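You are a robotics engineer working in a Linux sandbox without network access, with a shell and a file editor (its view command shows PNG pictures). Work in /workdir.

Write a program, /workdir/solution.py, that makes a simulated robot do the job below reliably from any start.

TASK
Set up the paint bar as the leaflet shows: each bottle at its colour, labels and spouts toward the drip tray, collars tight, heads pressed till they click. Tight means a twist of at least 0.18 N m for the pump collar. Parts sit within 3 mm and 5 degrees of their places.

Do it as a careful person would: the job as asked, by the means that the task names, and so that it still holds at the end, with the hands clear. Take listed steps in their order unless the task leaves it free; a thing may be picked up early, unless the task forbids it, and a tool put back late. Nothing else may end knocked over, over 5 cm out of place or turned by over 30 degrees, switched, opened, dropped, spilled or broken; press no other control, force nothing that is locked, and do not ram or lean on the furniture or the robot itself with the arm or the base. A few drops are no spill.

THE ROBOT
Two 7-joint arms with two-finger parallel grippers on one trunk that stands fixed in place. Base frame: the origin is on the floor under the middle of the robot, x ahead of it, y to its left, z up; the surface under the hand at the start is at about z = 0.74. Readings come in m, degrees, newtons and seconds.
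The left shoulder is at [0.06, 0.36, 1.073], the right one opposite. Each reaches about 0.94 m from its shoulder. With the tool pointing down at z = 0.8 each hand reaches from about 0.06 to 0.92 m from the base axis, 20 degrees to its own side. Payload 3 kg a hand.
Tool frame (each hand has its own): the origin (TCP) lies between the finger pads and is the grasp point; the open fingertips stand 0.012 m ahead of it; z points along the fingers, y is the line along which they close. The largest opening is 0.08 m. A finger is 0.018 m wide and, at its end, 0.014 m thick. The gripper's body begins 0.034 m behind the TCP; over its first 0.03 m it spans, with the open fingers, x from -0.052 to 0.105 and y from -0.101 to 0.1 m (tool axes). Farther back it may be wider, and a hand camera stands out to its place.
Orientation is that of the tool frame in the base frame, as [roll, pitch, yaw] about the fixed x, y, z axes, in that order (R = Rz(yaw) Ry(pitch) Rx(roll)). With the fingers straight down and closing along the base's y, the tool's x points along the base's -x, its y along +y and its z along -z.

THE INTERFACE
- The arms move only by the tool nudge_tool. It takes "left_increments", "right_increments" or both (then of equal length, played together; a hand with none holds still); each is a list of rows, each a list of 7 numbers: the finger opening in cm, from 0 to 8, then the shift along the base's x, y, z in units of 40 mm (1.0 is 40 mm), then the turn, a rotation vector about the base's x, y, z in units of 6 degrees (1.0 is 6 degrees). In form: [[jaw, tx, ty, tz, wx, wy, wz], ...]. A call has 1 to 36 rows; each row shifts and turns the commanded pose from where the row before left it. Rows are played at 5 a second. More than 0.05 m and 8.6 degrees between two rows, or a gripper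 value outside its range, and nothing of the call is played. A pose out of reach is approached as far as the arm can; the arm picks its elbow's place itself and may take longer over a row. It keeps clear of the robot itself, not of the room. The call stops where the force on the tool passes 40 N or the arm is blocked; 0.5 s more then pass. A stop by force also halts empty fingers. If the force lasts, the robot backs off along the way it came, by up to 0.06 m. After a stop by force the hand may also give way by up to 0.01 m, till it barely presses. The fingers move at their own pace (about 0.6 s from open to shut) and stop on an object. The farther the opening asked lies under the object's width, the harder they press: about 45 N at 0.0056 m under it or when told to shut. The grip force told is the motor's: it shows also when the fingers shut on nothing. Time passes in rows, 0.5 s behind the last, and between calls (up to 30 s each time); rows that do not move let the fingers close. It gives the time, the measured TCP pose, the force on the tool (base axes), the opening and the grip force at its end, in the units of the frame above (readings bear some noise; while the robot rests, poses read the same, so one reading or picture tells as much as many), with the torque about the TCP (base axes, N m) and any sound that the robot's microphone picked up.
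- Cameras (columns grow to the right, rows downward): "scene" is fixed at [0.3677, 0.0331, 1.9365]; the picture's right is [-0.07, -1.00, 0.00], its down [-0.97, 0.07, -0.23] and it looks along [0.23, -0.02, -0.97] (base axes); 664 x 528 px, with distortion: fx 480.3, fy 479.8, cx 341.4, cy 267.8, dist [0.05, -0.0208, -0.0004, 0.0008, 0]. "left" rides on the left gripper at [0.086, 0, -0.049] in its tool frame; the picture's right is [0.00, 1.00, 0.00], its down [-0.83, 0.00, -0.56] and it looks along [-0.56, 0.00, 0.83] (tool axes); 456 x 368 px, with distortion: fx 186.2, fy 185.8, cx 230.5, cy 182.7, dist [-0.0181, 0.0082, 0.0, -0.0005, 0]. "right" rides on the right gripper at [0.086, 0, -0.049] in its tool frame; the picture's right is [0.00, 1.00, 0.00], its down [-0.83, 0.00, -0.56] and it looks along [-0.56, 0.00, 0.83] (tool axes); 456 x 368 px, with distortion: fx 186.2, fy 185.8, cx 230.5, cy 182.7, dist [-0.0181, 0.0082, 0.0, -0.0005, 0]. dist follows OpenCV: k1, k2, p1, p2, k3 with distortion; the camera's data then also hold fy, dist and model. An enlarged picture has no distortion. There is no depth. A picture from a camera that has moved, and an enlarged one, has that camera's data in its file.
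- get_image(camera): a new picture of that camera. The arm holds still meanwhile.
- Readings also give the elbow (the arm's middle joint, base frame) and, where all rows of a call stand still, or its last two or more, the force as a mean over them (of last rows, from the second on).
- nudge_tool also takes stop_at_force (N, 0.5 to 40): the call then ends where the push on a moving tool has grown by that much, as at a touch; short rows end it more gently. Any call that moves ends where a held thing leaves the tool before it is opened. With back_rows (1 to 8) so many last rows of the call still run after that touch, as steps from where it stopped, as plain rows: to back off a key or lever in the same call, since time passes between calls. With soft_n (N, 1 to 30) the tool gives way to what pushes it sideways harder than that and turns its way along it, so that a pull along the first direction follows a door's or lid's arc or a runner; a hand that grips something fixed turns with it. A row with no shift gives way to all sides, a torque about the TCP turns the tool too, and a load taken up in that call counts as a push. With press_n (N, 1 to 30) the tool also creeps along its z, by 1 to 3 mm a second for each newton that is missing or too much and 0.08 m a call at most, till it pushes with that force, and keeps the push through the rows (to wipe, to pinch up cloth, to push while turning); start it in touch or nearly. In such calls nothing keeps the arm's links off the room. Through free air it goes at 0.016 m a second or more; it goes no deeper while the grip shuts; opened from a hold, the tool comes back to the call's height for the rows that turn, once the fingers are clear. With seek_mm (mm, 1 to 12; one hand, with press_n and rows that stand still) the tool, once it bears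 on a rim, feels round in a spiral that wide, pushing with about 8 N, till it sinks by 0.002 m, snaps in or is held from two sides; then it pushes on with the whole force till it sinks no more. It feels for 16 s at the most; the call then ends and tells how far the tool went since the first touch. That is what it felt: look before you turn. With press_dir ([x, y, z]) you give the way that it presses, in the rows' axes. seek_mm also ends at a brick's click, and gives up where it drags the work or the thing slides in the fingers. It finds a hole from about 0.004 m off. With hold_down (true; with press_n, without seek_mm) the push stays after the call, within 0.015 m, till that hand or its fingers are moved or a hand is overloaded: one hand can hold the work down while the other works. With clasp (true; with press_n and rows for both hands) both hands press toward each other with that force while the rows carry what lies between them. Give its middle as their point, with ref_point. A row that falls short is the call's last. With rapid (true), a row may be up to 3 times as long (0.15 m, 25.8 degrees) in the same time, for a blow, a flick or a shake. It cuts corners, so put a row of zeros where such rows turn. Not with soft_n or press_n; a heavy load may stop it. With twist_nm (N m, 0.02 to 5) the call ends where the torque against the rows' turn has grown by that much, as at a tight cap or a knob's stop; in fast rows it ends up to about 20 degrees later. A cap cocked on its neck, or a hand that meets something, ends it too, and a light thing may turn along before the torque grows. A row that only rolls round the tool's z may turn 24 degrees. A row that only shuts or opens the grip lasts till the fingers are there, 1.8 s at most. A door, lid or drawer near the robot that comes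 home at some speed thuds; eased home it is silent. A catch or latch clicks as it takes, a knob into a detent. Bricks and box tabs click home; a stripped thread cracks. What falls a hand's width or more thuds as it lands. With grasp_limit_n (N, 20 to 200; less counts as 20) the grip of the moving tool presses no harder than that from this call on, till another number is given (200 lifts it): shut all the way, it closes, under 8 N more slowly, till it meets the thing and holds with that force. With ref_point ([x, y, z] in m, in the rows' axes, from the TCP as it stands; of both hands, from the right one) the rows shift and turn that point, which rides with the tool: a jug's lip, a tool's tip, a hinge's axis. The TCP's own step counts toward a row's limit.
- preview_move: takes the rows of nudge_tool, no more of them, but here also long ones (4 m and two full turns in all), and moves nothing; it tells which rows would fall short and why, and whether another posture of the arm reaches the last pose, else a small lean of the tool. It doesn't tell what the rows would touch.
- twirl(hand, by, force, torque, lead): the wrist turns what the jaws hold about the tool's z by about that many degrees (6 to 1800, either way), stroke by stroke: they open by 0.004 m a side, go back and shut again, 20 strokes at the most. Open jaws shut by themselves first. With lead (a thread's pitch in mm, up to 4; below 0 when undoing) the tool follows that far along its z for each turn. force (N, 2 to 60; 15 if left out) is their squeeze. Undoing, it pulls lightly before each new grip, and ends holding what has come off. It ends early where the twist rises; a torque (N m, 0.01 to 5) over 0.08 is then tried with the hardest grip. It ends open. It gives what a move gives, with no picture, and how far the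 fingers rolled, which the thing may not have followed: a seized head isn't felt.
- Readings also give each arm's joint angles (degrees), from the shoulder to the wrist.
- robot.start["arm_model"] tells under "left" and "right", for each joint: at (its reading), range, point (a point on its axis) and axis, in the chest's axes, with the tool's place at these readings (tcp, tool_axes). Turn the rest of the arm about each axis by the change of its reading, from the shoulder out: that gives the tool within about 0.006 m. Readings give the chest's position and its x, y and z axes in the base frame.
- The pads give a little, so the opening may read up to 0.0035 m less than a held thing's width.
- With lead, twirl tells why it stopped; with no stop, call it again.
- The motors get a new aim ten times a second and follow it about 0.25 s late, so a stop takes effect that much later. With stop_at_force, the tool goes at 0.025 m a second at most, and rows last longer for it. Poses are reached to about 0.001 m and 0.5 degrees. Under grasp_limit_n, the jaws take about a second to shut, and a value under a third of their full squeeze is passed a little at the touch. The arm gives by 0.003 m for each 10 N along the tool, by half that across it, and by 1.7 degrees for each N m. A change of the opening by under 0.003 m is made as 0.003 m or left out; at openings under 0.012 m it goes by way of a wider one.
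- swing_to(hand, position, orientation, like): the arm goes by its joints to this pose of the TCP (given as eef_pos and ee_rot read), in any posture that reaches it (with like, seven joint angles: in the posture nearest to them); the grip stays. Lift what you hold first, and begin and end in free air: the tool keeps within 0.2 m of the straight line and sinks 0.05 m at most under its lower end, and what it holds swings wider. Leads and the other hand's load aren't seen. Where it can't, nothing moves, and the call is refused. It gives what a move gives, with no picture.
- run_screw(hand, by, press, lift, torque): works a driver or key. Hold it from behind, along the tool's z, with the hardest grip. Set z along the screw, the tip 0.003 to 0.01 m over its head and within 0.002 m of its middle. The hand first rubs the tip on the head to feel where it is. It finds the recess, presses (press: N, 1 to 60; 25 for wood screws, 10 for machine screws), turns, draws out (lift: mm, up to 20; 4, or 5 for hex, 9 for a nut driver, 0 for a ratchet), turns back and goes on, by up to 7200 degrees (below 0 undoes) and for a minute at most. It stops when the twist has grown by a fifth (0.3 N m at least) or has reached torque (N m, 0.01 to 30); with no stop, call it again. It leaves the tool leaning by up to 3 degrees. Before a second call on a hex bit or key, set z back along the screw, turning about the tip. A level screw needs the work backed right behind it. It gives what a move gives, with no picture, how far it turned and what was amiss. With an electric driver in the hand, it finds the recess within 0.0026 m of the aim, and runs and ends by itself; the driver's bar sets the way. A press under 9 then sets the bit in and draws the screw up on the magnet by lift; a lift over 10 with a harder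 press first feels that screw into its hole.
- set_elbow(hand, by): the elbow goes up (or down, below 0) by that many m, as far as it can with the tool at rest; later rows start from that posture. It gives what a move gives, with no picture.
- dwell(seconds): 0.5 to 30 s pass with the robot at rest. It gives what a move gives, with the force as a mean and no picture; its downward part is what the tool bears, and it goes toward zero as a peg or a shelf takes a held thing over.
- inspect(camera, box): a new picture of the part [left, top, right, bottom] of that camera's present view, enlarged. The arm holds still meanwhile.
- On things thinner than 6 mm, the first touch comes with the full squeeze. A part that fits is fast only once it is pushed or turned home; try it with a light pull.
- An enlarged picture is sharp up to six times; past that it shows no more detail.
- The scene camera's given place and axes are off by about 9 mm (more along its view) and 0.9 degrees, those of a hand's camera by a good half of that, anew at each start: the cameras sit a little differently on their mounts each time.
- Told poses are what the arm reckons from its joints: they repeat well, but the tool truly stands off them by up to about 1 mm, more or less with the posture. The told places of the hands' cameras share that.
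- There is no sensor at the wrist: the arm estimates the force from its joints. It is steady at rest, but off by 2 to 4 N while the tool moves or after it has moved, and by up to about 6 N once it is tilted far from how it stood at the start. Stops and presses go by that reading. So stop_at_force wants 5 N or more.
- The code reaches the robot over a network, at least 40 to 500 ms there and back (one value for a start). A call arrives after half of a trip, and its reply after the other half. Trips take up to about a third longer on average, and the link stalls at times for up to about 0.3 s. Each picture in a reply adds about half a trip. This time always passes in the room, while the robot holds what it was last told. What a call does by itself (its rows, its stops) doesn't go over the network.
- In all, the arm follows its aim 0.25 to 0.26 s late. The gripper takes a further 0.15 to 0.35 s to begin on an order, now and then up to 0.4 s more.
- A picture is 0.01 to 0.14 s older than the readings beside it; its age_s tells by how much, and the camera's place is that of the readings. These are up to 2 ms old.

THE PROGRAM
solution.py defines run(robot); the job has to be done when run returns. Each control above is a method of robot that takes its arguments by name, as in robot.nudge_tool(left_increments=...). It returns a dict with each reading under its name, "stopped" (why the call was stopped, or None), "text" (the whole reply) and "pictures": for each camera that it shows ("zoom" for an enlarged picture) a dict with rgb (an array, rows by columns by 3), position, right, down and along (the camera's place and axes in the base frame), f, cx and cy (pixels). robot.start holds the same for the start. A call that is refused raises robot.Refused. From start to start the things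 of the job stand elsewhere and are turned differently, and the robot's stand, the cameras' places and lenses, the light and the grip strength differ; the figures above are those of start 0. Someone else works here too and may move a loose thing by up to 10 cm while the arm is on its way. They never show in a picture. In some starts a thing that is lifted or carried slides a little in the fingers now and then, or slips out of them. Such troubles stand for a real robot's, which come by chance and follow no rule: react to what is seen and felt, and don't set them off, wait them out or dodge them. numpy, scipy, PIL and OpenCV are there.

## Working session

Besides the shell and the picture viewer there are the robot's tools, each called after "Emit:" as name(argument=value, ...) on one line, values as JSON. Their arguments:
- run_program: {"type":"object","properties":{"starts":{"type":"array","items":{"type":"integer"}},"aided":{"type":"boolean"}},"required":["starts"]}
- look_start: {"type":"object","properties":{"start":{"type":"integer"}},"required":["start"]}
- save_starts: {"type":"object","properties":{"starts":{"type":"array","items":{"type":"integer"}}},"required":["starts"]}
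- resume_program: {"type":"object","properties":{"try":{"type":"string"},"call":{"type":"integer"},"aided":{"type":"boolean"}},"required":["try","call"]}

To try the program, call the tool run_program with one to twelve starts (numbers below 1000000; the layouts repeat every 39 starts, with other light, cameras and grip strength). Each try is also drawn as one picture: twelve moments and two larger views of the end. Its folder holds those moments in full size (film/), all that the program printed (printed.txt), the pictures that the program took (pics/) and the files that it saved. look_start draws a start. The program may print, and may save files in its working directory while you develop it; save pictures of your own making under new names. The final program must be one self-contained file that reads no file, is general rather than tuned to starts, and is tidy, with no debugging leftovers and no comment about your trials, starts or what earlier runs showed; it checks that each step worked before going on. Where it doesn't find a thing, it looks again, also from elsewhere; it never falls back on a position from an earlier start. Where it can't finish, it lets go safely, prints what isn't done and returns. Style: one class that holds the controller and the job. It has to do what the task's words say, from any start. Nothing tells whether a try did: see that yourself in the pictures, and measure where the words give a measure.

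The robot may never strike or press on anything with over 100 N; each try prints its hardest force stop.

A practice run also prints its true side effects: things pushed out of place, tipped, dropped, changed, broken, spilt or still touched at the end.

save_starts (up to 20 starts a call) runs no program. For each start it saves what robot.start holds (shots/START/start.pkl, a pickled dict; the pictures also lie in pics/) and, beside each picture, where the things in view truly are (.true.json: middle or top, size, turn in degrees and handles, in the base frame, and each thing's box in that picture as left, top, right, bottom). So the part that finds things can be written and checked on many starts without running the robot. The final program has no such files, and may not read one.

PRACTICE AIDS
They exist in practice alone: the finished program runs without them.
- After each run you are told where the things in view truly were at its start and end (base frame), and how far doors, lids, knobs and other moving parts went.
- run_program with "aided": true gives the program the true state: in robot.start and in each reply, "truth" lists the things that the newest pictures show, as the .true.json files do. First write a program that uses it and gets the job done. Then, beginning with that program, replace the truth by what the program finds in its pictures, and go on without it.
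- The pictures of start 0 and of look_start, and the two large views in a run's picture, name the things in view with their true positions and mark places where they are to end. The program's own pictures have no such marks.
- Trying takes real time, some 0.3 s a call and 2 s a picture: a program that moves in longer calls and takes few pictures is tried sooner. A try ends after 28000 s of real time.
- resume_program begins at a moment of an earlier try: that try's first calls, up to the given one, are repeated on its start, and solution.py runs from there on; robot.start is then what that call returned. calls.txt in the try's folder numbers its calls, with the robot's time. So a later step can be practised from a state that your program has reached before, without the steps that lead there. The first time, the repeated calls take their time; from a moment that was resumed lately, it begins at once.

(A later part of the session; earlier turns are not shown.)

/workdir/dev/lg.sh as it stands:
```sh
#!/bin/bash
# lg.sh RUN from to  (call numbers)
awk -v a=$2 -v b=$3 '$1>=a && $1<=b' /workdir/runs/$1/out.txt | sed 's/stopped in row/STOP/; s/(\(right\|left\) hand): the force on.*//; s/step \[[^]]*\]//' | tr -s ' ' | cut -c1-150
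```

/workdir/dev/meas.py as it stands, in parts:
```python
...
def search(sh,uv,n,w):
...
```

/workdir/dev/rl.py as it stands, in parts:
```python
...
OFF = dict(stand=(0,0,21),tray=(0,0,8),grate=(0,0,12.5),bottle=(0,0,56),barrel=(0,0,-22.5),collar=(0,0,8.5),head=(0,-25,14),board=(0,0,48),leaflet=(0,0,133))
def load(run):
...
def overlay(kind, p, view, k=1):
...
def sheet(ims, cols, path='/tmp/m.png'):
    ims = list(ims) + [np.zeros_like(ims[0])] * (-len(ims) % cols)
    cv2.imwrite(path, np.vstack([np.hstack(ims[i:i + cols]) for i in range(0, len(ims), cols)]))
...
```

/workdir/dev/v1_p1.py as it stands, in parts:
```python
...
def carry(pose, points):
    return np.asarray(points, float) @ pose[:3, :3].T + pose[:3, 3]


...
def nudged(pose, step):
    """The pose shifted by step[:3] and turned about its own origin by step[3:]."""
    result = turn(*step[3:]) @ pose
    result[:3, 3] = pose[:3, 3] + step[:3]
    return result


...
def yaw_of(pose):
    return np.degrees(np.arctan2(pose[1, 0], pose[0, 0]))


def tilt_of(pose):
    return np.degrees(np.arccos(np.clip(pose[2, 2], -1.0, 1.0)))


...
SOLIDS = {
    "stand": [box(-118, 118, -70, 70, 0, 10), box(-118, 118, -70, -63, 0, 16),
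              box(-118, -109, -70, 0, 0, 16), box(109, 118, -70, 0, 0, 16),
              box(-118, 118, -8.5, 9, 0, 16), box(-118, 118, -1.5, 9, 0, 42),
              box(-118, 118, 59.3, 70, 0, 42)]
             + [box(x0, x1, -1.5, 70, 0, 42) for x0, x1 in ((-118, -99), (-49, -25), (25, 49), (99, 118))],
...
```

```bash
cd /workdir && dev/lg.sh 025_start42 925 1100 | grep -v "fit#.* \(board\|leaflet\|stand\|barrel\)" | sed 's/fit#//; s/ at / /' | awk '!/ q 0\.[0-5]/ || / n1 /' | cut -c1-135 | head -50; echo; dev/lg.sh 025_start7 1070 1130 | grep -v "fit#.* \(board\|leaflet\|stand\|barrel\)" | sed 's/fit#//; s/ at / /' | awk '!/ q 0\.[0-5]/ || / n1 /' | cut -c1-135 | head -30
```

```text
926 1818 246 head n2 q 0.97/0.90 [ 827.3 -195. 759.7] -107.0 err [ 0.2 0.4 -0.8] dyaw -0.0 tilt 1.1/1
926 1818 247 head n2 q 0.96/0.89 [ 827.3 -195. 759.7] -107.0 err [ 0.2 0.4 -0.8] dyaw -0.0 tilt 1.2/1
926 1818 take head14 plan(right cost 2.0 [ 0. 0. 23.9] head 90 lean 12 yaw 0)
929 1828 248 head n1 q 0.95/0.68 [ 827.4 -195.4 759.7] -107.0 err [ 0.2 0.1 -0.8] dyaw -0.0 tilt 1.1/1
929 1828 249 head n3 q 0.94/0.88 [ 827.1 -195.3 759.8] -106.9 err [ 0. 0.2 -0.5] dyaw 0.1 tilt 1.0/1
933 1834 . right 6 [ 826.4 -194.7 783.3] F [-2.0, -1.0, -0.1] T [0.07, -0.1, 0.13] w 0.0456 
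938 1841 put head14 right 0
941 1850 250 head n1 q 0.18/0.25 [580.6 1.5 923.1] 98.8 err [ 1.3 -3.6 7.2] dyaw -7.2 tilt 0.3/6
941 1850 hold moved [ 0. 0. 0. -0. -0. -0.]
941 1850 !! the head has shifted in the fingers
941 1850 set_down right head14
941 1850 put head14 right
945 1862 251 head n1 q 0.09/0.15 [ 828. -195.7 796.1] -106.9 err [-0.1 3.8 7.8] dyaw -6.9 tilt 1.2/6
945 1862 hold moved [ 0. 0. 0. -0. -0. -0.]
945 1862 !! the head has shifted in the fingers
948 1874 . right 11 [ 380.4 -399.9 769.9] F [-0.9, -0.5, -0.1] T [0.08, -0.02, 0.0] w 0.0253 STOP 9 
950 1878 install head14
950 1878 hunt head14
950 1878 survey
953 1886 . swing_to []
983 1944 264 head n3 q 0.91/0.87 [ 381.5 -400.6 740.7] -99.8 err [ 0.3 -0.6 0.1] dyaw 0.2 tilt 8.5/9
991 1961 270 head n2 q 0.92/0.84 [ 381.5 -400.4 740.6] -99.8 err [ 0.3 -0.2 -0.2] dyaw 0.2 tilt 9.1/9
991 1961 take head14 plan(right cost 2.8 [ 0. 0. 23.9] head -90 lean 12 yaw 0)
993 1966 274 head n1 q 0.87/0.61 [ 381.2 -400.5 740.5] -99.9 err [-0.1 -0.3 -0.3] dyaw 0.1 tilt 9.1/9
993 1966 275 head n3 q 0.90/0.80 [ 381.5 -400.4 740.7] -99.9 err [ 0.3 -0.2 -0.1] dyaw 0.1 tilt 9.1/9
995 1970 . right 6 [ 377.9 -398.3 764.1] F [-1.7, 0.2, -0.3] T [-0.01, -0.07, 0.1] w 0.0464 
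1000 1978 put head14 right 0
1001 1981 . right 30 [ 434.2 -287.8 947.2] F [-2.1, 0.1, -1.4] T [-0.16, -0.06, -0.04] w 0.0 STOP 13 (right hand): the held thing left 
1001 1981 !! the head has slipped out of the fingers
1003 1984 install head14
1003 1984 hunt head14
1003 1984 survey
1034 2043 291 head n3 q 0.91/0.87 [ 524.6 -448.7 754.1] -113.7 err [-0.1 -0.3 0.4] dyaw -4.7 tilt 93.2/92
1044 2065 296 head n2 q 0.71/0.62 [ 524.9 -449. 753.6] -80.7 err [ 4. 48.7 0.1] dyaw 28.3 tilt 92.3/92
1044 2065 297 head n2 q 0.90/0.84 [ 524.9 -448.9 753.6] -107.4 err [ 0.3 -0.4 -0.4] dyaw 1.6 tilt 92.4/92
1044 2065 plan_pass head14 
1044 2065 -> None | None
1044 2065 !! there is no way to take the head to its place
1044 2065 install head14
1053 2086 302 head n2 q 0.75/0.65 [ 524.8 -448.6 754.2] -73.7 err [ 4.1 49. 0.2] dyaw 35.3 tilt 93.6/92
1053 2086 303 head n2 q 0.93/0.88 [ 524.8 -448.7 754.2] -116.0 err [ 0.2 -0.2 0.3] dyaw -7.0 tilt 93.6/92
1053 2086 plan_pass head14 
1053 2086 -> None | None
1053 2086 !! there is no way to take the head to its place
1053 2086 install head14
1062 2106 308 head n2 q 0.77/0.68 [ 524.8 -448.8 754.1] -72.0 err [ 4.1 48.9 0.3] dyaw 37.0 tilt 93.8/92
1062 2106 309 head n2 q 0.94/0.90 [ 524.8 -448.8 754.1] -116.7 err [ 0.2 -0.3 0.2] dyaw -7.7 tilt 93.8/92
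1062 2106 plan_pass head14 
1062 2106 -> None | None
1062 2106 !! there is no way to take the head to its place

1071 2348 438 head n2 q 0.96/0.87 [ 799.1 -218. 758.9] -99.5 err [ 0.2 0.1 -1.6] dyaw 0.5 tilt 1.3/1
1071 2348 take head15 plan(right cost 1.4 [ 0. 0. 23.9] head 90 lean 12 yaw 0)
1073 2356 439 head n1 q 0.97/0.72 [ 799.5 -218.4 759.2] -99.4 err [ 0.5 -0.3 -1.3] dyaw 0.6 tilt 1.3/1
1073 2356 440 head n3 q 0.77/0.69 [ 798.9 -218.3 759.2] -99.4 err [-0. -0.2 -1.3] dyaw 0.6 tilt 1.2/1
1075 2360 . right 6 [ 798.5 -218.1 782.6] F [-0.6, -0.6, 1.1] T [-0.21, -0.19, -0.05] w 0.0456 
1078 2365 put head15 right 0
1080 2371 441 head n1 q 0.30/0.35 [515.8 63.6 923.7] 13.4 err [3.7 0.3 2.6] dyaw 7.4 tilt 0.4/1
1080 2371 hold moved [0. 0. 0. 0. 0. 0.]
1080 2371 !! the head has shifted in the fingers
1080 2371 set_down right head15
1080 2371 put head15 right
1082 2378 442 head n1 q 0.11/0.17 [ 799.1 -218. 794.8] -98.9 err [-0.9 -3.1 4.3] dyaw 8.1 tilt 1.2/1
1082 2378 hold moved [ 0. 0. 0. 0. 0. -0.]
1082 2378 !! the head has shifted in the fingers
1083 2381 . right 36 [ 798.5 -218.2 897.1] F [0.6, -0.7, 1.1] T [-0.18, -0.11, -0.21] w 0.0 STOP 4 (right hand): the held thing left th
1083 2381 !! the head has slipped out of the fingers
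1085 2384 install head15
1085 2384 hunt head15
1085 2384 survey
1117 2450 457 head n3 q 0.66/0.48 [ 802.7 -191.2 738.2] -92.1 err [ 0.9 5. -7.8] dyaw 123.9 tilt 10.9/97
1117 2450 460 head n3 q 0.91/0.86 [ 798.5 -209.6 760.9] 147.1 err [-0.2 -0.6 -0.9] dyaw 3.1 tilt 95.7/97
1126 2474 465 head n2 q 0.61/0.48 [ 798.8 -209.2 760. ] -165.7 err [49.2 -2.9 -0.9] dyaw 50.3 tilt 93.0/97
1126 2474 466 head n2 q 0.81/0.76 [ 798.7 -209.6 761.4] 142.5 err [-0.1 -0.7 -0.3] dyaw -1.5 tilt 96.5/97
1126 2474 plan_pass head15 
1126 2474 -> None | None
1126 2474 !! there is no way to take the head to its place
1126 2474 install head15
```

```bash
cd /workdir && cat > /tmp/h1.py <<'EOF'
exec(open('/workdir/dev/rl.py').read())
ims=[]
for run,n in (('025_start42',95),('025_start42',250),('025_start7',441),('025_start7',442),('025_start42',251),('025_start42',142)):
    F,shot,shots=load(run); f=F[n]; ims.append(overlay(f['kind'],f['result'],f['V']()[0]))
    if n==250: print([t for t in f['truth'] if t['centre'][2]>.9])
sheet([cv2.resize(i,(456,368)) for i in ims],3)
EOF
python3 /tmp/h1.py
```

```text
[{'name': 'pump head', 'centre': [0.604, 0.009, 0.93], 'size': [0.027, 0.077, 0.028], 'yaw': 106.0, 'tilt': 6, 'foot_top_z': [0.912, 0.947]}]
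```

View /tmp/m.png

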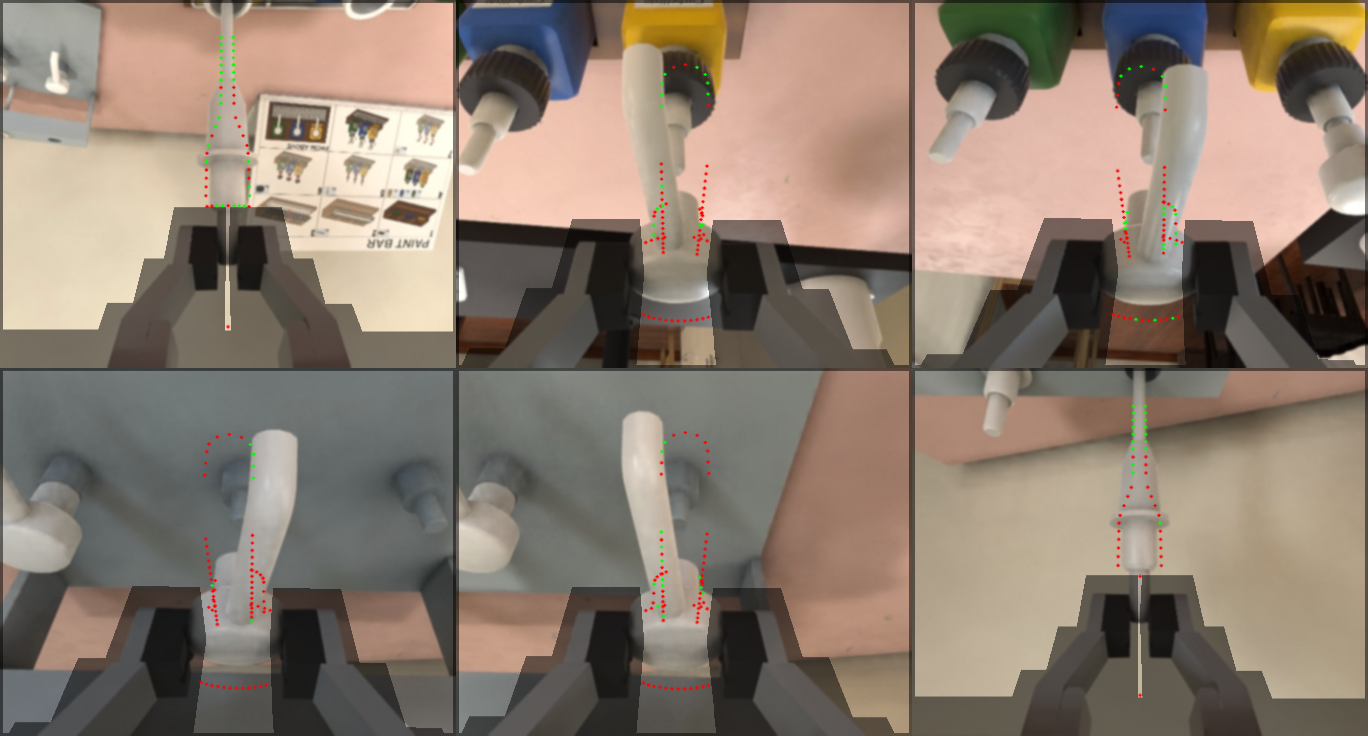

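```bash
cd /workdir && cat > dev/holds.py <<'EOF'
# collects every recorded check_hold (prior pose, view, truth) into /tmp/holds.pkl
exec(open('/workdir/dev/rl.py').read()); import glob,re
H=[]
for d in sorted(sum((glob.glob(f'/workdir/runs/{r}_start*') for r in sys.argv[1:]),[])):
    run=d.split('/')[-1]; F,shot,shots=load(run); L=open(d+'/out.txt').read().split('\n')
    for i,l in enumerate(L):
        m=re.search(r'hold moved \[(.*)\]',l)
        if not m: continue
        n=int(re.search(r'fit#(\d+)',L[i-1]).group(1)); f=F[n]; mv=np.array([float(v) for v in m.group(1).split()])
        c,cam,bl=f['views'][0]
        H.append(dict(run=run,n=n,kind=f['kind'],prior=nudged(f['prior'],-mv),old=f['prior'],truth=f['truth'],shot=shots[c],cam=cam,bl=bl))
pickle.dump(H,open('/tmp/holds.pkl','wb')); print(len(H))
EOF
python3 dev/holds.py 023 024 025
cat > dev/holdtest.py <<'EOF'
exec(open('/workdir/dev/rl.py').read()); import time
H=pickle.load(open('/tmp/holds.pkl','rb'))
def view(h):
    d=h['shot']; s=SimpleNamespace(**{**d,'image':cv2.imdecode(d['jpg'],1).astype(np.float32),'free':cv2.imdecode(d['free'],0).astype(np.float32)/255})
    return [(s,h['cam'],[(p,SOLIDS[n] if isinstance(n,str) else n) for p,n in h['bl']])]
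def terr(h,pose):
    c=carry(pose,OFF[h['kind']]); t=min(h['truth'],key=lambda t:np.linalg.norm(np.array(t['centre'])*1000-c))
    sym=dict(tray=180,grate=180,bottle=90).get(h['kind'],360)
    y=0 if h['kind'] in('barrel','collar') else (yaw_of(pose)-t['yaw']+sym/2)%sym-sym/2
    return np.r_[c-np.array(t['centre'])*1000,y,tilt_of(pose)-t['tilt']]
EOF
cat > /tmp/h2.py <<'EOF'
exec(open('/workdir/dev/holdtest.py').read())
for h in H:
    e=terr(h,h['prior']); o=terr(h,h['old'])
    if np.abs(e[:3]).max()>2.2 or np.abs(e[3:]).max()>2.5 or np.abs(o[:3]).max()>2: print(h['run'],h['n'],h['kind'],'prior',e,'old',o,'w',round(h['shot']['width'],1))
EOF
python3 /tmp/h2.py
```

```text
268
023_start10 206 barrel prior [-0.6 -0.7  4.   0.   0.2] old [-0.5 -1.  -0.   0.   0.2] w 12.9
024_start12 170 collar prior [ 0.1  0.7 -0.8  0.  -2.5] old [ 0.3  0.8 -0.6  0.  -2.6] w 34.0
025_start1 98 grate prior [ 0.3  0.9  5.7 -0.8 -0.8] old [ 0.5  0.6  0.3 -0.7 -0.6] w 3.6
025_start1 199 collar prior [ 1.4  0.4  4.2  0.  -0.7] old [ 1.3  0.6 -0.3  0.  -0.7] w 32.8
025_start17 33 tray prior [-0.6  0.6  1.6  0.1 -0.6] old [ -0.8   0.7 -10.4   0.1  -0.1] w 2.3
025_start42 33 tray prior [ 1.   0.2  2.3 -0.2 -0.8] old [ 0.1 -0.2  0.2  0.   0.1] w 2.4
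025_start42 95 barrel prior [ 1.3  0.4 18.7  0.   0.2] old [ 1.3  0.5 18.7  0.   0.1] w 7.2
025_start42 104 barrel prior [-1.  -0.  19.2  0.  -1.7] old [-1.  -0.  19.2  0.  -1.7] w 7.2
025_start42 113 barrel prior [-0.1 -0.2 18.8  0.  -1.6] old [-0.1 -0.1 18.9  0.  -1.7] w 7.2
025_start42 122 barrel prior [-0.   0.2 18.9  0.  -0.5] old [-0.7  0.1 19.4  0.   0.1] w 7.2
025_start42 128 barrel prior [ 1.  -0.8 19.6  0.   0.4] old [ 0.9 -0.8 19.7  0.   0.2] w 7.2
025_start42 135 barrel prior [-0.8  0.3 20.8  0.  -2. ] old [-0.8  0.3 20.7  0.  -1.9] w 7.0
025_start42 142 barrel prior [ 1.1 -0.8 23.6  0.  -0.8] old [ 1.1 -0.8 23.6  0.  -0.8] w 7.0
025_start42 164 barrel prior [-5.6 -0.5  2.6  0.  -6.8] old [-1.5  0.2 -0.4  0.  -2.2] w 13.0
025_start42 250 head prior [ 1.3 -3.6  7.2 -7.2 -5.7] old [ 1.3 -3.6  7.2 -7.2 -5.7] w 25.3
025_start42 251 head prior [-0.1  3.8  7.8 -6.9 -4.8] old [-0.1  3.8  7.8 -6.9 -4.8] w 25.3
025_start43 33 tray prior [ 1.1  0.2  2.7  0.2 -1. ] old [ 1.4  0.8 -0.9  0.2  1. ] w 2.3
025_start46 194 head prior [ 2.4  1.  -1.7  5.5  0.4] old [ 1.9  1.2 -0.9  5.4  1.4] w 25.6
025_start47 175 collar prior [-0.8 -0.4  0.2  0.  -3.8] old [-1.1 -0.6  0.4  0.   0.4] w 33.3
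025_start52 189 head prior [-2.7  2.1  1.  -7.3 -1.8] old [-2.6  2.   0.9 -7.6 -1.9] w 25.6
025_start52 223 head prior [ -1.5  -1.    9.    0.6 -14.7] old [ 0.2  0.2  1.3  0.5 -5.7] w 25.6
025_start54 205 head prior [-0.7 -0.9  0.9  0.3 -3.9] old [-0.3 -0.3 -0.7  0.1 -0.9] w 25.5
025_start7 248 tray prior [ 0.4  0.7  3.7 -0.  -0.6] old [ 0.2  0.3  1.5  0.5 -0.7] w 1.9
025_start7 441 head prior [ 3.7  0.3  2.6  7.4 -0.6] old [ 3.7  0.3  2.6  7.4 -0.6] w 25.4
025_start7 442 head prior [-0.9 -3.1  4.3  8.1  0.2] old [-0.9 -3.1  4.3  8.1  0.2] w 25.4
025_start7 497 head prior [-2.6 -0.9 -0.4 -5.8 -0.8] old [-2.9 -0.8 -0.2 -6.5 -0.7] w 25.7
025_start7 555 head prior [-2.9 -1.   1.1 -7.2 -0.8] old [-3.3 -0.8  0.8 -7.1 -0.4] w 25.7
```

```bash
cd /workdir; wc -l dev/p1_vision.py dev/p2_job.py dev/p3_dev.py; cat dev/p1_vision.py
```

```text
  497 dev/p1_vision.py
 1150 dev/p2_job.py
  116 dev/p3_dev.py
 1763 total
"""Sets up the paint bar: stand, drip tray, grate, bottles, barrels, collars and pump heads.

Lengths are in mm and angles in degrees; poses are 4 x 4 matrices.  A part's own frame has its
origin in the middle of its foot (a barrel's: under its flange); fronts, labels and spouts
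face its -y.
"""
import functools
import itertools
from types import SimpleNamespace

import cv2
import numpy as np
from scipy.linalg import eigh
from scipy.spatial.transform import Rotation

X, Y, UP = np.eye(3)
TABLE = 740.0
PAINTS = ("yellow", "blue", "green")
POCKETS = (-74.0, 0.0, 74.0)
POCKET_Y, RECESS_Y = 34.2, -35.7
RACK_PLACES = (-70.0, 0.0, 70.0)
UNSURE = 0.35


# ---------------------------------------------------------------------------- geometry

def shift(x=0.0, y=0.0, z=0.0):
    pose = np.eye(4)
    pose[:3, 3] = x, y, z
    return pose


def turn(x=0.0, y=0.0, z=0.0):
    """The pose of a rotation vector."""
    pose = np.eye(4)
    pose[:3, :3] = Rotation.from_rotvec([x, y, z], degrees=True).as_matrix()
    return pose


def inverse(pose):
    return np.linalg.inv(pose)


def carry(pose, points):
    return np.asarray(points, float) @ pose[:3, :3].T + pose[:3, 3]


def rotvec(pose):
    return Rotation.from_matrix(pose[:3, :3]).as_rotvec(degrees=True)


def nudged(pose, step):
    """The pose shifted by step[:3] and turned about its own origin by step[3:]."""
    result = turn(*step[3:]) @ pose
    result[:3, 3] = pose[:3, 3] + step[:3]
    return result


def difference(pose, origin):
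    """The step that nudges origin into pose."""
    return np.r_[pose[:3, 3] - origin[:3, 3], rotvec(pose @ inverse(origin))]


def wrap(angle):
    return (angle + 180.0) % 360.0 - 180.0


def yaw_of(pose):
    return np.degrees(np.arctan2(pose[1, 0], pose[0, 0]))


def tilt_of(pose):
    return np.degrees(np.arccos(np.clip(pose[2, 2], -1.0, 1.0)))


def unit(vectors):
    return vectors / np.maximum(np.linalg.norm(vectors, axis=-1, keepdims=True), 1e-9)


def box(x0, x1, y0, y1, z0, z1):
    return False, np.array([x0, y0, z0], float), np.array([x1, y1, z1], float)


def drum(radius, z0, z1):
    return True, np.array([-radius, -radius, z0], float), np.array([radius, radius, z1], float)


def corners(solid):
    return np.array(list(itertools.product(*zip(solid[1], solid[2]))))


def hidden(points, eye, solids, skin=0.3):
    """Which points the solids hide from the eye."""
    ray = eye - points
    ray = np.where(np.abs(ray) < 1e-9, 1e-9, ray)
    result = np.zeros(len(points), bool)
    for is_round, low, high in solids:
        first, second = (low + skin - points) / ray, (high - skin - points) / ray
        enter, leave = np.minimum(first, second).max(1), np.maximum(first, second).min(1)
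        if is_round:
            a, b = (ray[:, :2] ** 2).sum(1), (points * ray)[:, :2].sum(1)
            root = b * b - a * ((points[:, :2] ** 2).sum(1) - (high[0] - skin) ** 2)
            half = np.sqrt(np.maximum(root, 0.0))
            enter, leave = np.maximum(enter, (-b - half) / a), np.minimum(leave, (half - b) / a)
        result |= (leave > np.maximum(enter, 0.0)) & (enter < 1.0)
    return result


# ---------------------------------------------------------------------------- the parts' shapes

SOLIDS = {
    "stand": [box(-118, 118, -70, 70, 0, 10), box(-118, 118, -70, -63, 0, 16),
              box(-118, -109, -70, 0, 0, 16), box(109, 118, -70, 0, 0, 16),
              box(-118, 118, -8.5, 9, 0, 16), box(-118, 118, -1.5, 9, 0, 42),
              box(-118, 118, 59.3, 70, 0, 42)]
             + [box(x0, x1, -1.5, 70, 0, 42) for x0, x1 in ((-118, -99), (-49, -25), (25, 49), (99, 118))],
    "tray": [box(-107, 107, -25, 25, 0, 3), box(-106, 106, -26, -23, 1, 16), box(-106, 106, 23, 26, 1, 16),
             box(-108, -105, -24, 24, 1, 16), box(105, 108, -24, 24, 1, 16)],
    "grate": [box(-103, 103, -21, 21, 0, 9), box(-38.8, -35.2, -12, 12, 0, 25), box(35.2, 38.8, -12, 12, 0, 25)],
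    "bottle": [box(-24, 24, -17.5, 17.5, 3, 82), box(-17.5, 17.5, -24, 24, 3, 82), box(-21.5, 21.5, -21.5, 21.5, 0, 86),
               drum(17, 80, 90), drum(13.1, 80, 111.3)],
    "barrel": [drum(2.9, -85, 0), drum(8.5, -23, 0), drum(12.5, 0, 2), drum(7, 0, 20), drum(4, 0, 38), drum(2.8, 0, 40)],
    "collar": [drum(17, 0.8, 14.5), drum(15.8, 0, 17)],
    "head": [drum(7.4, 0, 15), drum(13.4, 16, 25), drum(11.5, 14, 27.5), box(-3, 3, -58, 0, 17, 22.5),
             box(-2.8, 2.8, -62, -57, 9.2, 17)],
    "board": [box(-115, 115, -117.5, 117.5, 0, 6), box(-115, 115, 72.5, 112.5, 66, 96),
              box(-115, -105, 72.5, 112.5, 0, 96), box(105, 115, 72.5, 112.5, 0, 96)],
    "leaflet": [box(-210, 210, 0.51 * z - 97, 0.51 * z - 94, z, z + 3) for z in range(0, 270, 12)],
}

# The ways in which a part comes to rest when it falls.
RESTS = {
    "tray": [turn(y=angle) for angle in (10, 20, 30)] + [turn(x=angle) for angle in (0, 20, 90, 180)],
    "grate": [turn(y=angle) for angle in (10, 20, 30)] + [turn(x=angle) for angle in (0, 20, 119, 180)],
    "bottle": [turn(), turn(x=90)],
    "barrel": [turn(x=83)],
    "collar": [turn(x=angle) for angle in (0, 15, 90, 180)],
    "head": [turn(x=8), turn(x=172), turn(x=10) @ turn(y=90), turn(x=10) @ turn(y=-90)],
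}


def line(start, end, count):
    """Samples of a straight edge: points and directions."""
    start, end = np.array(start, float), np.array(end, float)
    along = np.linspace(0.06, 0.94, count)[:, None]
    return start + (end - start) * along, np.tile(unit(end - start), (count, 1))


def rectangle(x0, x1, y0, y1, z, counts, cut=0.0):
    return ([line((x0 + cut, y, z), (x1 - cut, y, z), counts[0]) for y in (y0, y1)]
            + [line((x, y0 + cut, z), (x, y1 - cut, z), counts[1]) for x in (x0, x1)])


def ring(radius, z, count=40):
    angle = np.arange(count) * 2 * np.pi / count
    cos, sin = np.cos(angle), np.sin(angle)
    return [(np.c_[radius * cos, radius * sin, z + 0 * cos], np.c_[-sin, cos, 0 * cos])]


def rim(radius, z, rounding, eye, count=40):
    """The outline of a drum's rounded upper edge, or with a rounding below 0 of its lower edge."""
    out, directions = ring(1, 0, count)[0]
    centres = (radius - abs(rounding)) * out + (z - rounding) * UP
    normals = unit(np.cross(eye - centres, directions))
    normals *= np.sign(normals[:, 2:] * rounding)
    shown = (normals * out).sum(1) > 0.05
    return [((centres + abs(rounding) * normals)[shown], directions[shown])]


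def flanks(start, end, radius, eye, count, facing=()):
    """The outlines of a rod or cone as seen from the eye; of a rounded edge, the one between its faces."""
    start, end, (first, last) = np.array(start, float), np.array(end, float), np.broadcast_to(radius, 2)
    axis = unit(end - start)
    out = eye - start - axis * ((eye - start) @ axis)
    lean = (first + (last - first) * ((eye - start) @ axis) / ((end - start) @ axis)) / max(np.linalg.norm(out), 1e-6)
    if abs(lean) > 0.8:
        return []
    sides = [lean * unit(out) + side * np.sqrt(1 - lean ** 2) * np.cross(axis, unit(out)) for side in (-1, 1)]
    return [line(start + first * side, end + last * side, count) for side in sides
            if all(side @ face >= 0 for face in facing)]


def outline(kind, eye):
    """The edges of a part that a camera at eye may see, as points and directions."""
    def upright(radius, z0, z1, count):
        return flanks(z0 * UP, z1 * UP, radius, eye, count)

    if kind == "stand":
        edges = rectangle(-117.8, 117.8, -1.5, 69.8, 41.7, (24, 10)) + rectangle(-118, 118, -70, 70, 0, (16, 10))
        edges += [line((-x, y, 15.9), (x, y, 15.9), 24) for x, y in ((117.8, -69.8), (109.2, -62.9))]
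        edges += [line((x, -63, 15.9), (x, -8, 15.9), 8) for x in (-117.8, -109.2, 109.2, 117.8)]
        for x in POCKETS:
            edges += rectangle(x - 25, x + 25, POCKET_Y - 25, POCKET_Y + 25, 41.7, (7, 7))
            edges += rectangle(x - 22.2, x + 22.2, -1.4, 7, 41.7, (7, 3))[1:]
    elif kind == "tray":
        edges = []
        for out, along, reach, half, count in ((X, Y, 108, 20, 14), (Y, X, 26, 102, 30)):
            for side in (out, -out):
                facing = (eye - 16 * UP) @ side > reach
                for inset, z in ((3, 16), (0.5, 0.9)) if facing else ((0.2, 15.8),):
                    middle = (reach - inset) * side + z * UP
                    edges.append(line(middle - half * along, middle + half * along, count))
    elif kind == "grate":
        edges = rectangle(-103, 103, -21, 21, 9, (30, 14))
        edges += [line((x, -12, 25), (x, 12, 25), 5) for x in (-38.8, -35.2, 35.2, 38.8)]
    elif kind == "bottle":
        edges = ring(13.1, 111.3, 32) + ring(9.3, 111.3, 32)
        for out, along in ((X, Y), (Y, -X), (-X, -Y), (-Y, X)):
            corner = 17.5 * (out + along)
            edges += flanks(corner + 8 * UP, corner + 78 * UP, 6.5, eye, 16, (out, along))
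            for radius, z, face in ((7.8, 82.5, UP), (2.5, 2.5, -UP)):
                middle = (24 - radius) * out + z * UP
                edges += flanks(middle - 17 * along, middle + 17 * along, radius, eye, 14, (out, face))
    elif kind == "barrel":
        edges = ring(12.45, 2) + ring(2.9, 40, 16) + upright(7, 4, 19, 8) + upright(4, 23, 37, 10)
        edges += upright(8.5, -22, -2, 6) + upright((3.3, 8.5), -38, -23, 4) + upright(2.9, -84, -42, 10)
    elif kind == "collar":
        edges = rim(17.15, 17.5, 2.8, eye) + rim(17.15, 0, -0.8, eye) + upright(17.2, 1, 14, 6)
        edges += ring(7.5, 17, 24) + ring(13.4, 0, 32)
    elif kind == "head":
        nozzle = -59.7 * Y
        edges = rim(13.55, 27.75, 3, eye) + rim(13.55, 13.6, -2, eye) + upright(13.55, 16, 24, 4)
        edges += upright(7.55, 0, 11, 4) + rim(7.55, 0, -0.3, eye, 24) + ring(4.7, 0, 16)
        edges += flanks((0, -16, 21), (0, -52, 19.3), 4, eye, 16) + flanks((0, -58.1, 14), nozzle + 9 * UP, 4, eye, 3)
        edges += [(points + nozzle, directions) for points, directions in rim(4, 9, -0.3, eye - nozzle, 12)]
    elif kind == "board":
        edges = rectangle(-115, 115, -117.5, 117.5, 6, (24, 24)) + rectangle(-115, 115, 72.5, 112.5, 96, (24, 8))
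    else:
        edges = [line((-210, y, z), (210, y, z), 30) for y, z in ((-97, 0), (38, 265))]
        edges += [line((x, -97, 0), (x, 38, 265), 24) for x in (-210, 210)]
    return np.vstack([edge[0] for edge in edges]), np.vstack([edge[1] for edge in edges])


# ---------------------------------------------------------------------------- the parts' colours

# Mean and spread of log brightness, log red/green and log blue/green, relative to the table top.
COLOURS = {
    "table": ((0.0, 0.0, 0.0), (0.30, 0.04, 0.04)),
    "wood": ((-0.6, 0.10, -0.25), (0.22, 0.05, 0.07)),
    "hollow": ((-1.3, 0.10, -0.22), (0.30, 0.06, 0.08)),
    "white": ((0.17, -0.17, 0.035), (0.15, 0.03, 0.03)),
    "steel": ((-0.33, -0.14, 0.02), (0.20, 0.035, 0.03)),
    "slate": ((-0.08, -0.235, 0.08), (0.20, 0.025, 0.025)),
    "black": ((-1.1, -0.14, 0.05), (0.35, 0.07, 0.05)),
    "yellow": ((-0.3, 0.02, -1.15), (0.35, 0.10, 0.38)),
    "blue": ((-0.5, -0.52, 0.53), (0.30, 0.13, 0.17)),
    "green": ((-0.65, -0.55, -0.44), (0.30, 0.14, 0.16)),
}


def patch(x0, x1, y0, y1):
    return np.array(list(itertools.product(np.arange(x0, x1 + 1, 4.0), np.arange(y0, y1 + 1, 4.0))))


def border(x, y):
    return np.vstack([edge[0][:, :2] for edge in rectangle(-x, x, -y, y, 0, (int(x / 2), int(y / 2)))])


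def circles(*radii):
    return np.vstack([ring(radius, 0, 16)[0][0][:, :2] for radius in radii])


def colour_pattern(kind, paint=None):
    """What a part looks like from above: weight, colours, height and points of each feature."""
    pale = ("white", "steel")
    if kind == "stand":
        pockets = np.vstack([patch(x - 16, x + 16, 18, 50) for x in POCKETS])
        strips = np.vstack([patch(x - 18, x + 18, 0, 4) for x in POCKETS])
        walls = np.vstack([patch(x - 4, x + 4, 8, 64) for x in (-108, -37, 37, 108)])
        return [(0.3, ("wood", "black") + pale, 14, patch(-112, 112, -66, -22)), (0.4, ("wood", "hollow"), 42, walls),
                (0.2, ("hollow", "black") + PAINTS, 42, pockets), (0.1, PAINTS, 42, strips),
                (0.8, ("table", "slate"), 20, border(132, 84)), (-0.8, tuple(COLOURS), 20, border(132, 84))]
    if kind == "tray":
        return [(0.6, ("white",), 10, patch(-100, 100, -20, 20)), (0.4, pale, 10, patch(-100, 100, -20, 20)),
                (-1.0, pale + ("slate",), 10, border(118, 36))]
    if kind == "grate":
        return [(0.5, ("steel", "black"), 9, patch(-96, 96, -12, 12)),
                (0.5, pale + ("black",), 9, patch(-96, 96, -16, 16)),
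                (-1.0, pale + ("slate", "black"), 9, border(113, 31))]
    if kind == "bottle":
        return ([(0.3, (paint,), z, circles(8, 17)) for z in (20, 50, 80)]
                + [(0.2, pale + ("black",), 110, circles(10)), (-0.3, (paint,), 50, circles(46))])
    if kind == "collar":
        return [(1.0, ("black",), 13, circles(5, 11)), (-0.5, ("black",), 10, circles(28)),
                (0.5, ("table", "slate"), 10, circles(30)), (-0.5, tuple(COLOURS), 10, circles(30))]
    if kind in ("barrel", "head"):
        return [(0.6, ("white",), 14, circles(2, 7)), (0.4, pale, 14, circles(2, 7)), (-0.8, pale, 14, circles(24))]
    if kind == "board":
        heads = np.vstack([patch(x - 6, x + 6, 6, 18) for x in RACK_PLACES])
        grey = ("slate", "steel")
        return [(0.6, ("slate",), 6, patch(-104, 104, -110, -46)), (0.3, grey, 96, patch(-108, 108, 78, 106)),
                (0.1, ("white",), 46, heads), (-0.6, ("slate",), 6, border(127, 130))]
    heights = (10, 70, 130, 190)
    return ([(0.25, pale, z, patch(-200, 200, 0.51 * z - 97, 0.51 * z - 96)) for z in heights]
            + [(-0.4, pale, 20, np.vstack([patch(x, x + 40, -90, -84) for x in (-260, 220)])),
               (-0.4, pale, 0, patch(-200, 200, -112, -111))])


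# ---------------------------------------------------------------------------- pictures

def gripper_solids(opening):
    """The gripper in the tool's frame."""
    solids = [box(-26, 26, -102, 102, -100, -34), box(70, 108, -17, 17, -82, -43), box(20, 75, -12, 12, -95, -60),
              box(-52, -25, -18, 18, -90, -50), drum(50, -160, -100), drum(80, -300, -160)]
    for thick, z0, z1 in ((14, -9, 12), (20, -22, -9), (27, -34, -22)):
        solids += [box(-10.5, 10.5, opening / 2, opening / 2 + thick, z0, z1),
                   box(-10.5, 10.5, -opening / 2 - thick, -opening / 2, z0, z1)]
    return solids


def project(shot, points):
    """Pixels of points given in the camera's frame."""
    return shot.centre + shot.f * points[..., :2] / np.maximum(points[..., 2:], 1.0)


def sample(image, pixels):
    pixels = np.clip(pixels, -9, 9999).astype(np.float32)
    return cv2.remap(image, pixels[..., 0], pixels[..., 1], cv2.INTER_LINEAR)


def blot(mask, shot, pose, solids, slack):
    """Clears the mask where it shows the solids; their pose is given in the camera's frame."""
    for _, low, high in solids:
        points = carry(pose, corners((False, low - slack, high + slack)))
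        cv2.fillConvexPoly(mask, cv2.convexHull(project(shot, points).astype(np.int32)), 0)


def make_shot(picture, hand, tool, opening, mount, slack):
    """A picture without distortion, in log colours, with the pixels that the gripper leaves free."""
    rgb, f = picture["rgb"], picture["f"]
    free = np.full(rgb.shape[:2], 255, np.uint8)
    if "dist" in picture:
        told = np.array([[f, 0, picture["cx"] - 0.5], [0, picture["fy"], picture["cy"] - 0.5], [0, 0, 1]])
        wanted = np.array([told[0], [0, f, told[1, 2]], told[2]])
        rgb, free = (cv2.undistort(image, told, np.array(picture["dist"]), None, wanted) for image in (rgb, free))
    shot = SimpleNamespace(hand=hand, tool=tool, f=f, centre=np.array([picture["cx"], picture["cy"]]) - 0.5,
                           image=cv2.GaussianBlur(rgb.astype(np.float32), (0, 0), 1.0))
    blot(free, shot, inverse(mount), [box(-26, 26, -102, 102, -50, -34)] + gripper_solids(opening)[6:], slack)
    shot.free = cv2.erode((free > 250).astype(np.float32), np.ones((7, 7)), borderValue=0)
    return shot


def colour_shares(shot, camera):
    """For each colour, how likely each pixel shows it.  The table top sets the white balance."""
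    image = np.log(shot.image + 12.0)
    features = np.dstack([image.mean(2), image[..., 0] - image[..., 1], image[..., 2] - image[..., 1]])
    ground = np.stack(np.meshgrid(np.arange(300, 900, 8.0), np.arange(-520, 520, 8.0), TABLE), -1)[:, :, 0]
    pixels = project(shot, carry(inverse(camera), ground))
    seen = sample(features, pixels)[sample(shot.free, pixels) > 0.99]
    pink = seen[(np.abs(seen[:, 1] - 0.24) < 0.14) & (np.abs(seen[:, 2] + 0.11) < 0.11)]
    features -= np.median(pink, axis=0) if len(pink) > 50 else (4.9, 0.2, -0.11)
    odds = {name: np.exp(-0.5 * (((features - np.float32(mean)) / np.float32(spread)) ** 2).sum(2))
            / np.float32(np.prod(spread) ** 0.5) for name, (mean, spread) in COLOURS.items()}
    total = sum(odds.values()) + 0.02
    return {name: value / total for name, value in odds.items()}


def find_pattern(pattern, shots, cameras, area, yaws, cell=4.0):
    """How well the pattern matches at each place of the area, at its best yaw there."""
    reach = int(max(np.linalg.norm(feature[3], axis=1).max() for feature in pattern) / cell) + 2
    xs, ys = (np.arange(low - reach * cell, high + reach * cell, cell) for low, high in area)
    grid = np.stack(np.meshgrid(xs, ys, 0.0, indexing="ij"), -1)[:, :, 0]
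    layers = []
    for _, colours, z, _ in pattern:
        total, weights = 0.0, 0.05
        for shot, camera in zip(shots, cameras):
            points = grid + (0, 0, TABLE + z)
            steep = (camera[2, 3] - TABLE) / np.linalg.norm(points - camera[:3, 3], axis=2)
            pixels = project(shot, carry(inverse(camera), points))
            weight = sample(shot.free, pixels) * steep ** 4
            total = total + weight * sample(sum(shot.shares[name] for name in colours), pixels)
            weights = weights + weight
        layers.append((total / weights).astype(np.float32))
    best, best_yaw = np.full(grid.shape[:2], -9.0), np.zeros(grid.shape[:2])
    for yaw in yaws:
        score = 0.0
        for (weight, _, _, points), layer in zip(pattern, layers):
            cells = np.rint(points @ turn(z=yaw)[:2, :2].T / cell).astype(int) + reach
            kernel = np.zeros((2 * reach + 1,) * 2, np.float32)
            np.add.at(kernel, tuple(cells.T), weight / len(cells))
            score = score + cv2.filter2D(layer, -1, kernel)
        best_yaw[score > best] = yaw
        best = np.maximum(best, score)
    inner = np.s_[reach:-reach, reach:-reach]
    return best[inner], grid[inner][..., :2], best_yaw[inner]


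def edge_samples(kind, pose, shot, camera, blockers):
    """The part's visible edges in a picture, and how they move there with the part and the camera."""
    eye, axes = camera[:3, 3], camera[:3, :3]
    points, directions = outline(kind, carry(inverse(pose), eye))
    points, directions = carry(pose, points), directions @ pose[:3, :3].T
    local = carry(inverse(camera), points)
    pixels = project(shot, local)
    seen = sample(shot.free, pixels[None])[0] > 0.99
    for place, solids in [(pose, SOLIDS[kind])] + blockers:
        back = inverse(place)
        seen[seen] = ~hidden(carry(back, points[seen]), carry(back, eye), solids)
    points, directions, local, pixels = points[seen], directions[seen], local[seen], pixels[seen]
    flow = np.zeros((len(points), 2, 3))
    flow[:, 0, 0] = flow[:, 1, 1] = 1.0
    flow[:, :, 2] = -local[:, :2] / local[:, 2:]
    flow = flow * (shot.f / local[:, 2, None, None]) @ axes.T
    tangents = unit(np.einsum("nij,nj->ni", flow, directions))
    normals = np.c_[tangents[:, 1], -tangents[:, 0]]
    pull = np.einsum("ni,nij->nj", normals, flow)
    return SimpleNamespace(pixels=pixels, tangents=tangents, normals=normals, flow=flow, scale=shot.f / local[:, 2],
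                           by_part=np.c_[pull, np.radians(np.cross(points - pose[:3, 3], pull))],
                           by_camera=-np.c_[pull @ axes, np.radians(np.cross(local, pull @ axes))])


def ridge_maps(shot, spread):
    """Edge strength from 0 to 1 for eight directions, widened by spread pixels."""
    across, down = np.gradient(shot.image, axis=(1, 0))
    xx, xy, yy = ((a * b).sum(2) for a, b in ((across, across), (across, down), (down, down)))
    power = xx + yy + 1e-6
    size = 2 * int(spread) + 1
    maps = []
    for angle in np.arange(8) * np.pi / 8:
        cos, sin = float(np.cos(angle)), float(np.sin(angle))
        strength = ((xx * cos * cos + 2 * xy * cos * sin + yy * sin * sin) / power) ** 4 * power / (power + 30)
        widened = cv2.dilate(strength, cv2.getStructuringElement(cv2.MORPH_ELLIPSE, (size, size)))
        maps.append(cv2.blur(widened, (size, size)) * shot.free)
    return np.array(maps)


def search_edges(kind, poses, views, radius, plane=(X, Y)):
    """Of the poses, each shifted in the plane by up to radius, the one whose outline meets most edges."""
    steps = np.linspace(-radius, radius, 21)
    offsets = np.array(list(itertools.product(steps, steps))) @ plane
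    maps = [ridge_maps(shot, 1 + 0.04 * radius * shot.f / np.linalg.norm(camera[:3, 3] - poses[0][:3, 3]))
            for shot, camera, _ in views]
    best = (-1.0, poses[0])
    for pose in poses:
        total, count = np.zeros(len(offsets)), 20
        for view, ridges in zip(views, maps):
            edges = edge_samples(kind, pose, *view)
            pixels = np.rint(edges.pixels[:, :, None] + edges.flow @ offsets.T).astype(int)
            direction = np.rint(np.arctan2(edges.normals[:, 1], edges.normals[:, 0]) * 8 / np.pi).astype(int) % 8
            total += ridges[direction[:, None], pixels[:, 1].clip(0, ridges.shape[1] - 1),
                            pixels[:, 0].clip(0, ridges.shape[2] - 1)].sum(0)
            count += len(pixels)
        if total.max() / count > best[0]:
            best = total.max() / count, shift(*offsets[total.argmax()]) @ pose
    return best[1]


def nearest_edges(shot, edges, window):
    """The distance along each normal to the likeliest edge within the window, and whether there is one."""
    steps = np.arange(-np.ceil(window) - 1, np.ceil(window) + 1.1, 0.5)
    across = edges.pixels[:, None] + steps[None, :, None] * edges.normals[:, None]
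    profile = sum(sample(shot.image, across + k * edges.tangents[:, None]) for k in (-1.5, 0, 1.5)) / 3
    slope = np.linalg.norm(profile[:, 2:] - profile[:, :-2], axis=2)
    before, middle, after = slope[:, :-2], slope[:, 1:-1], slope[:, 2:]
    steps = steps[2:-2]
    merit = (np.minimum(middle, 20) * np.exp(-0.5 * (steps / (0.6 * window)) ** 2)
             * ((middle >= after) & (middle > before) & (middle > 3)))
    index = np.arange(len(merit)), merit.argmax(1)
    bend = np.minimum(before[index] - 2 * middle[index] + after[index], -1e-6)
    return steps[index[1]] + 0.25 * (before[index] - after[index]) / bend, merit[index] > 0


def fit_edges(kind, pose, views, spread, windows=(5, 4, 3, 2, 2), mount_spread=None, frame=None):
    """Moves the part, and optionally the camera on its mount, until its outline lies on the edges.

    spread tells how far the pose may be off along and about the frame's axes.
    Returns the pose, the mount's correction, the share of the outline that met an edge, and that
    share in the level direction where it is weakest (UNSURE where no edge tells).
    """
    change = np.eye(12)
    if frame is not None:
        change[:3, :3] = change[3:6, 3:6] = frame[:3, :3].T
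        change[:3, 3:6] = frame[:3, :3].T @ np.radians(np.cross(np.eye(3), frame[:3, 3] - pose[:3, 3]).T)
    firmness = change.T @ np.diag(np.r_[spread, mount_spread or [1e-4] * 6] ** -2.0) @ change
    prior, mount = pose, np.eye(4)
    for window in windows:
        rows, gaps, found, tolerance = [], [], [], []
        for shot, camera, blockers in views:
            edges = edge_samples(kind, pose, shot, camera @ mount, blockers)
            if len(edges.pixels):
                gap, good = nearest_edges(shot, edges, window)
                rows.append(np.c_[edges.by_part, edges.by_camera])
                gaps.append(gap)
                found.append(good)
                tolerance.append(np.maximum(1.2, 0.4 * edges.scale))
        if sum(map(len, gaps)) < 20:
            return SimpleNamespace(pose=prior, mount=np.eye(4), share=0.0, weakest=UNSURE)
        rows, gaps, found, tolerance = map(np.concatenate, (rows, gaps, found, tolerance))
        gone, step = np.r_[difference(pose, prior), difference(mount, np.eye(4))], np.zeros(12)
        for _ in range(5):
            weight = 0.3 * found / (1 + ((gaps - rows @ step) / (0.25 * window)) ** 2)
            step = np.linalg.solve(rows.T @ (weight[:, None] * rows) + firmness,
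                                   rows.T @ (weight * gaps) - firmness @ gone)
        pose, mount = nudged(pose, step[:6]), mount @ nudged(np.eye(4), step[6:])
    met, ways, doubt = found & (np.abs(gaps - rows @ step) < tolerance), unit(rows[:, :3])[:, :2], 6 * np.eye(2)
    weakest = eigh(ways[met].T @ ways[met] + UNSURE * doubt, ways.T @ ways + doubt, eigvals_only=True)[0]
    return SimpleNamespace(pose=pose, mount=mount, share=met.mean(), weakest=weakest)
```

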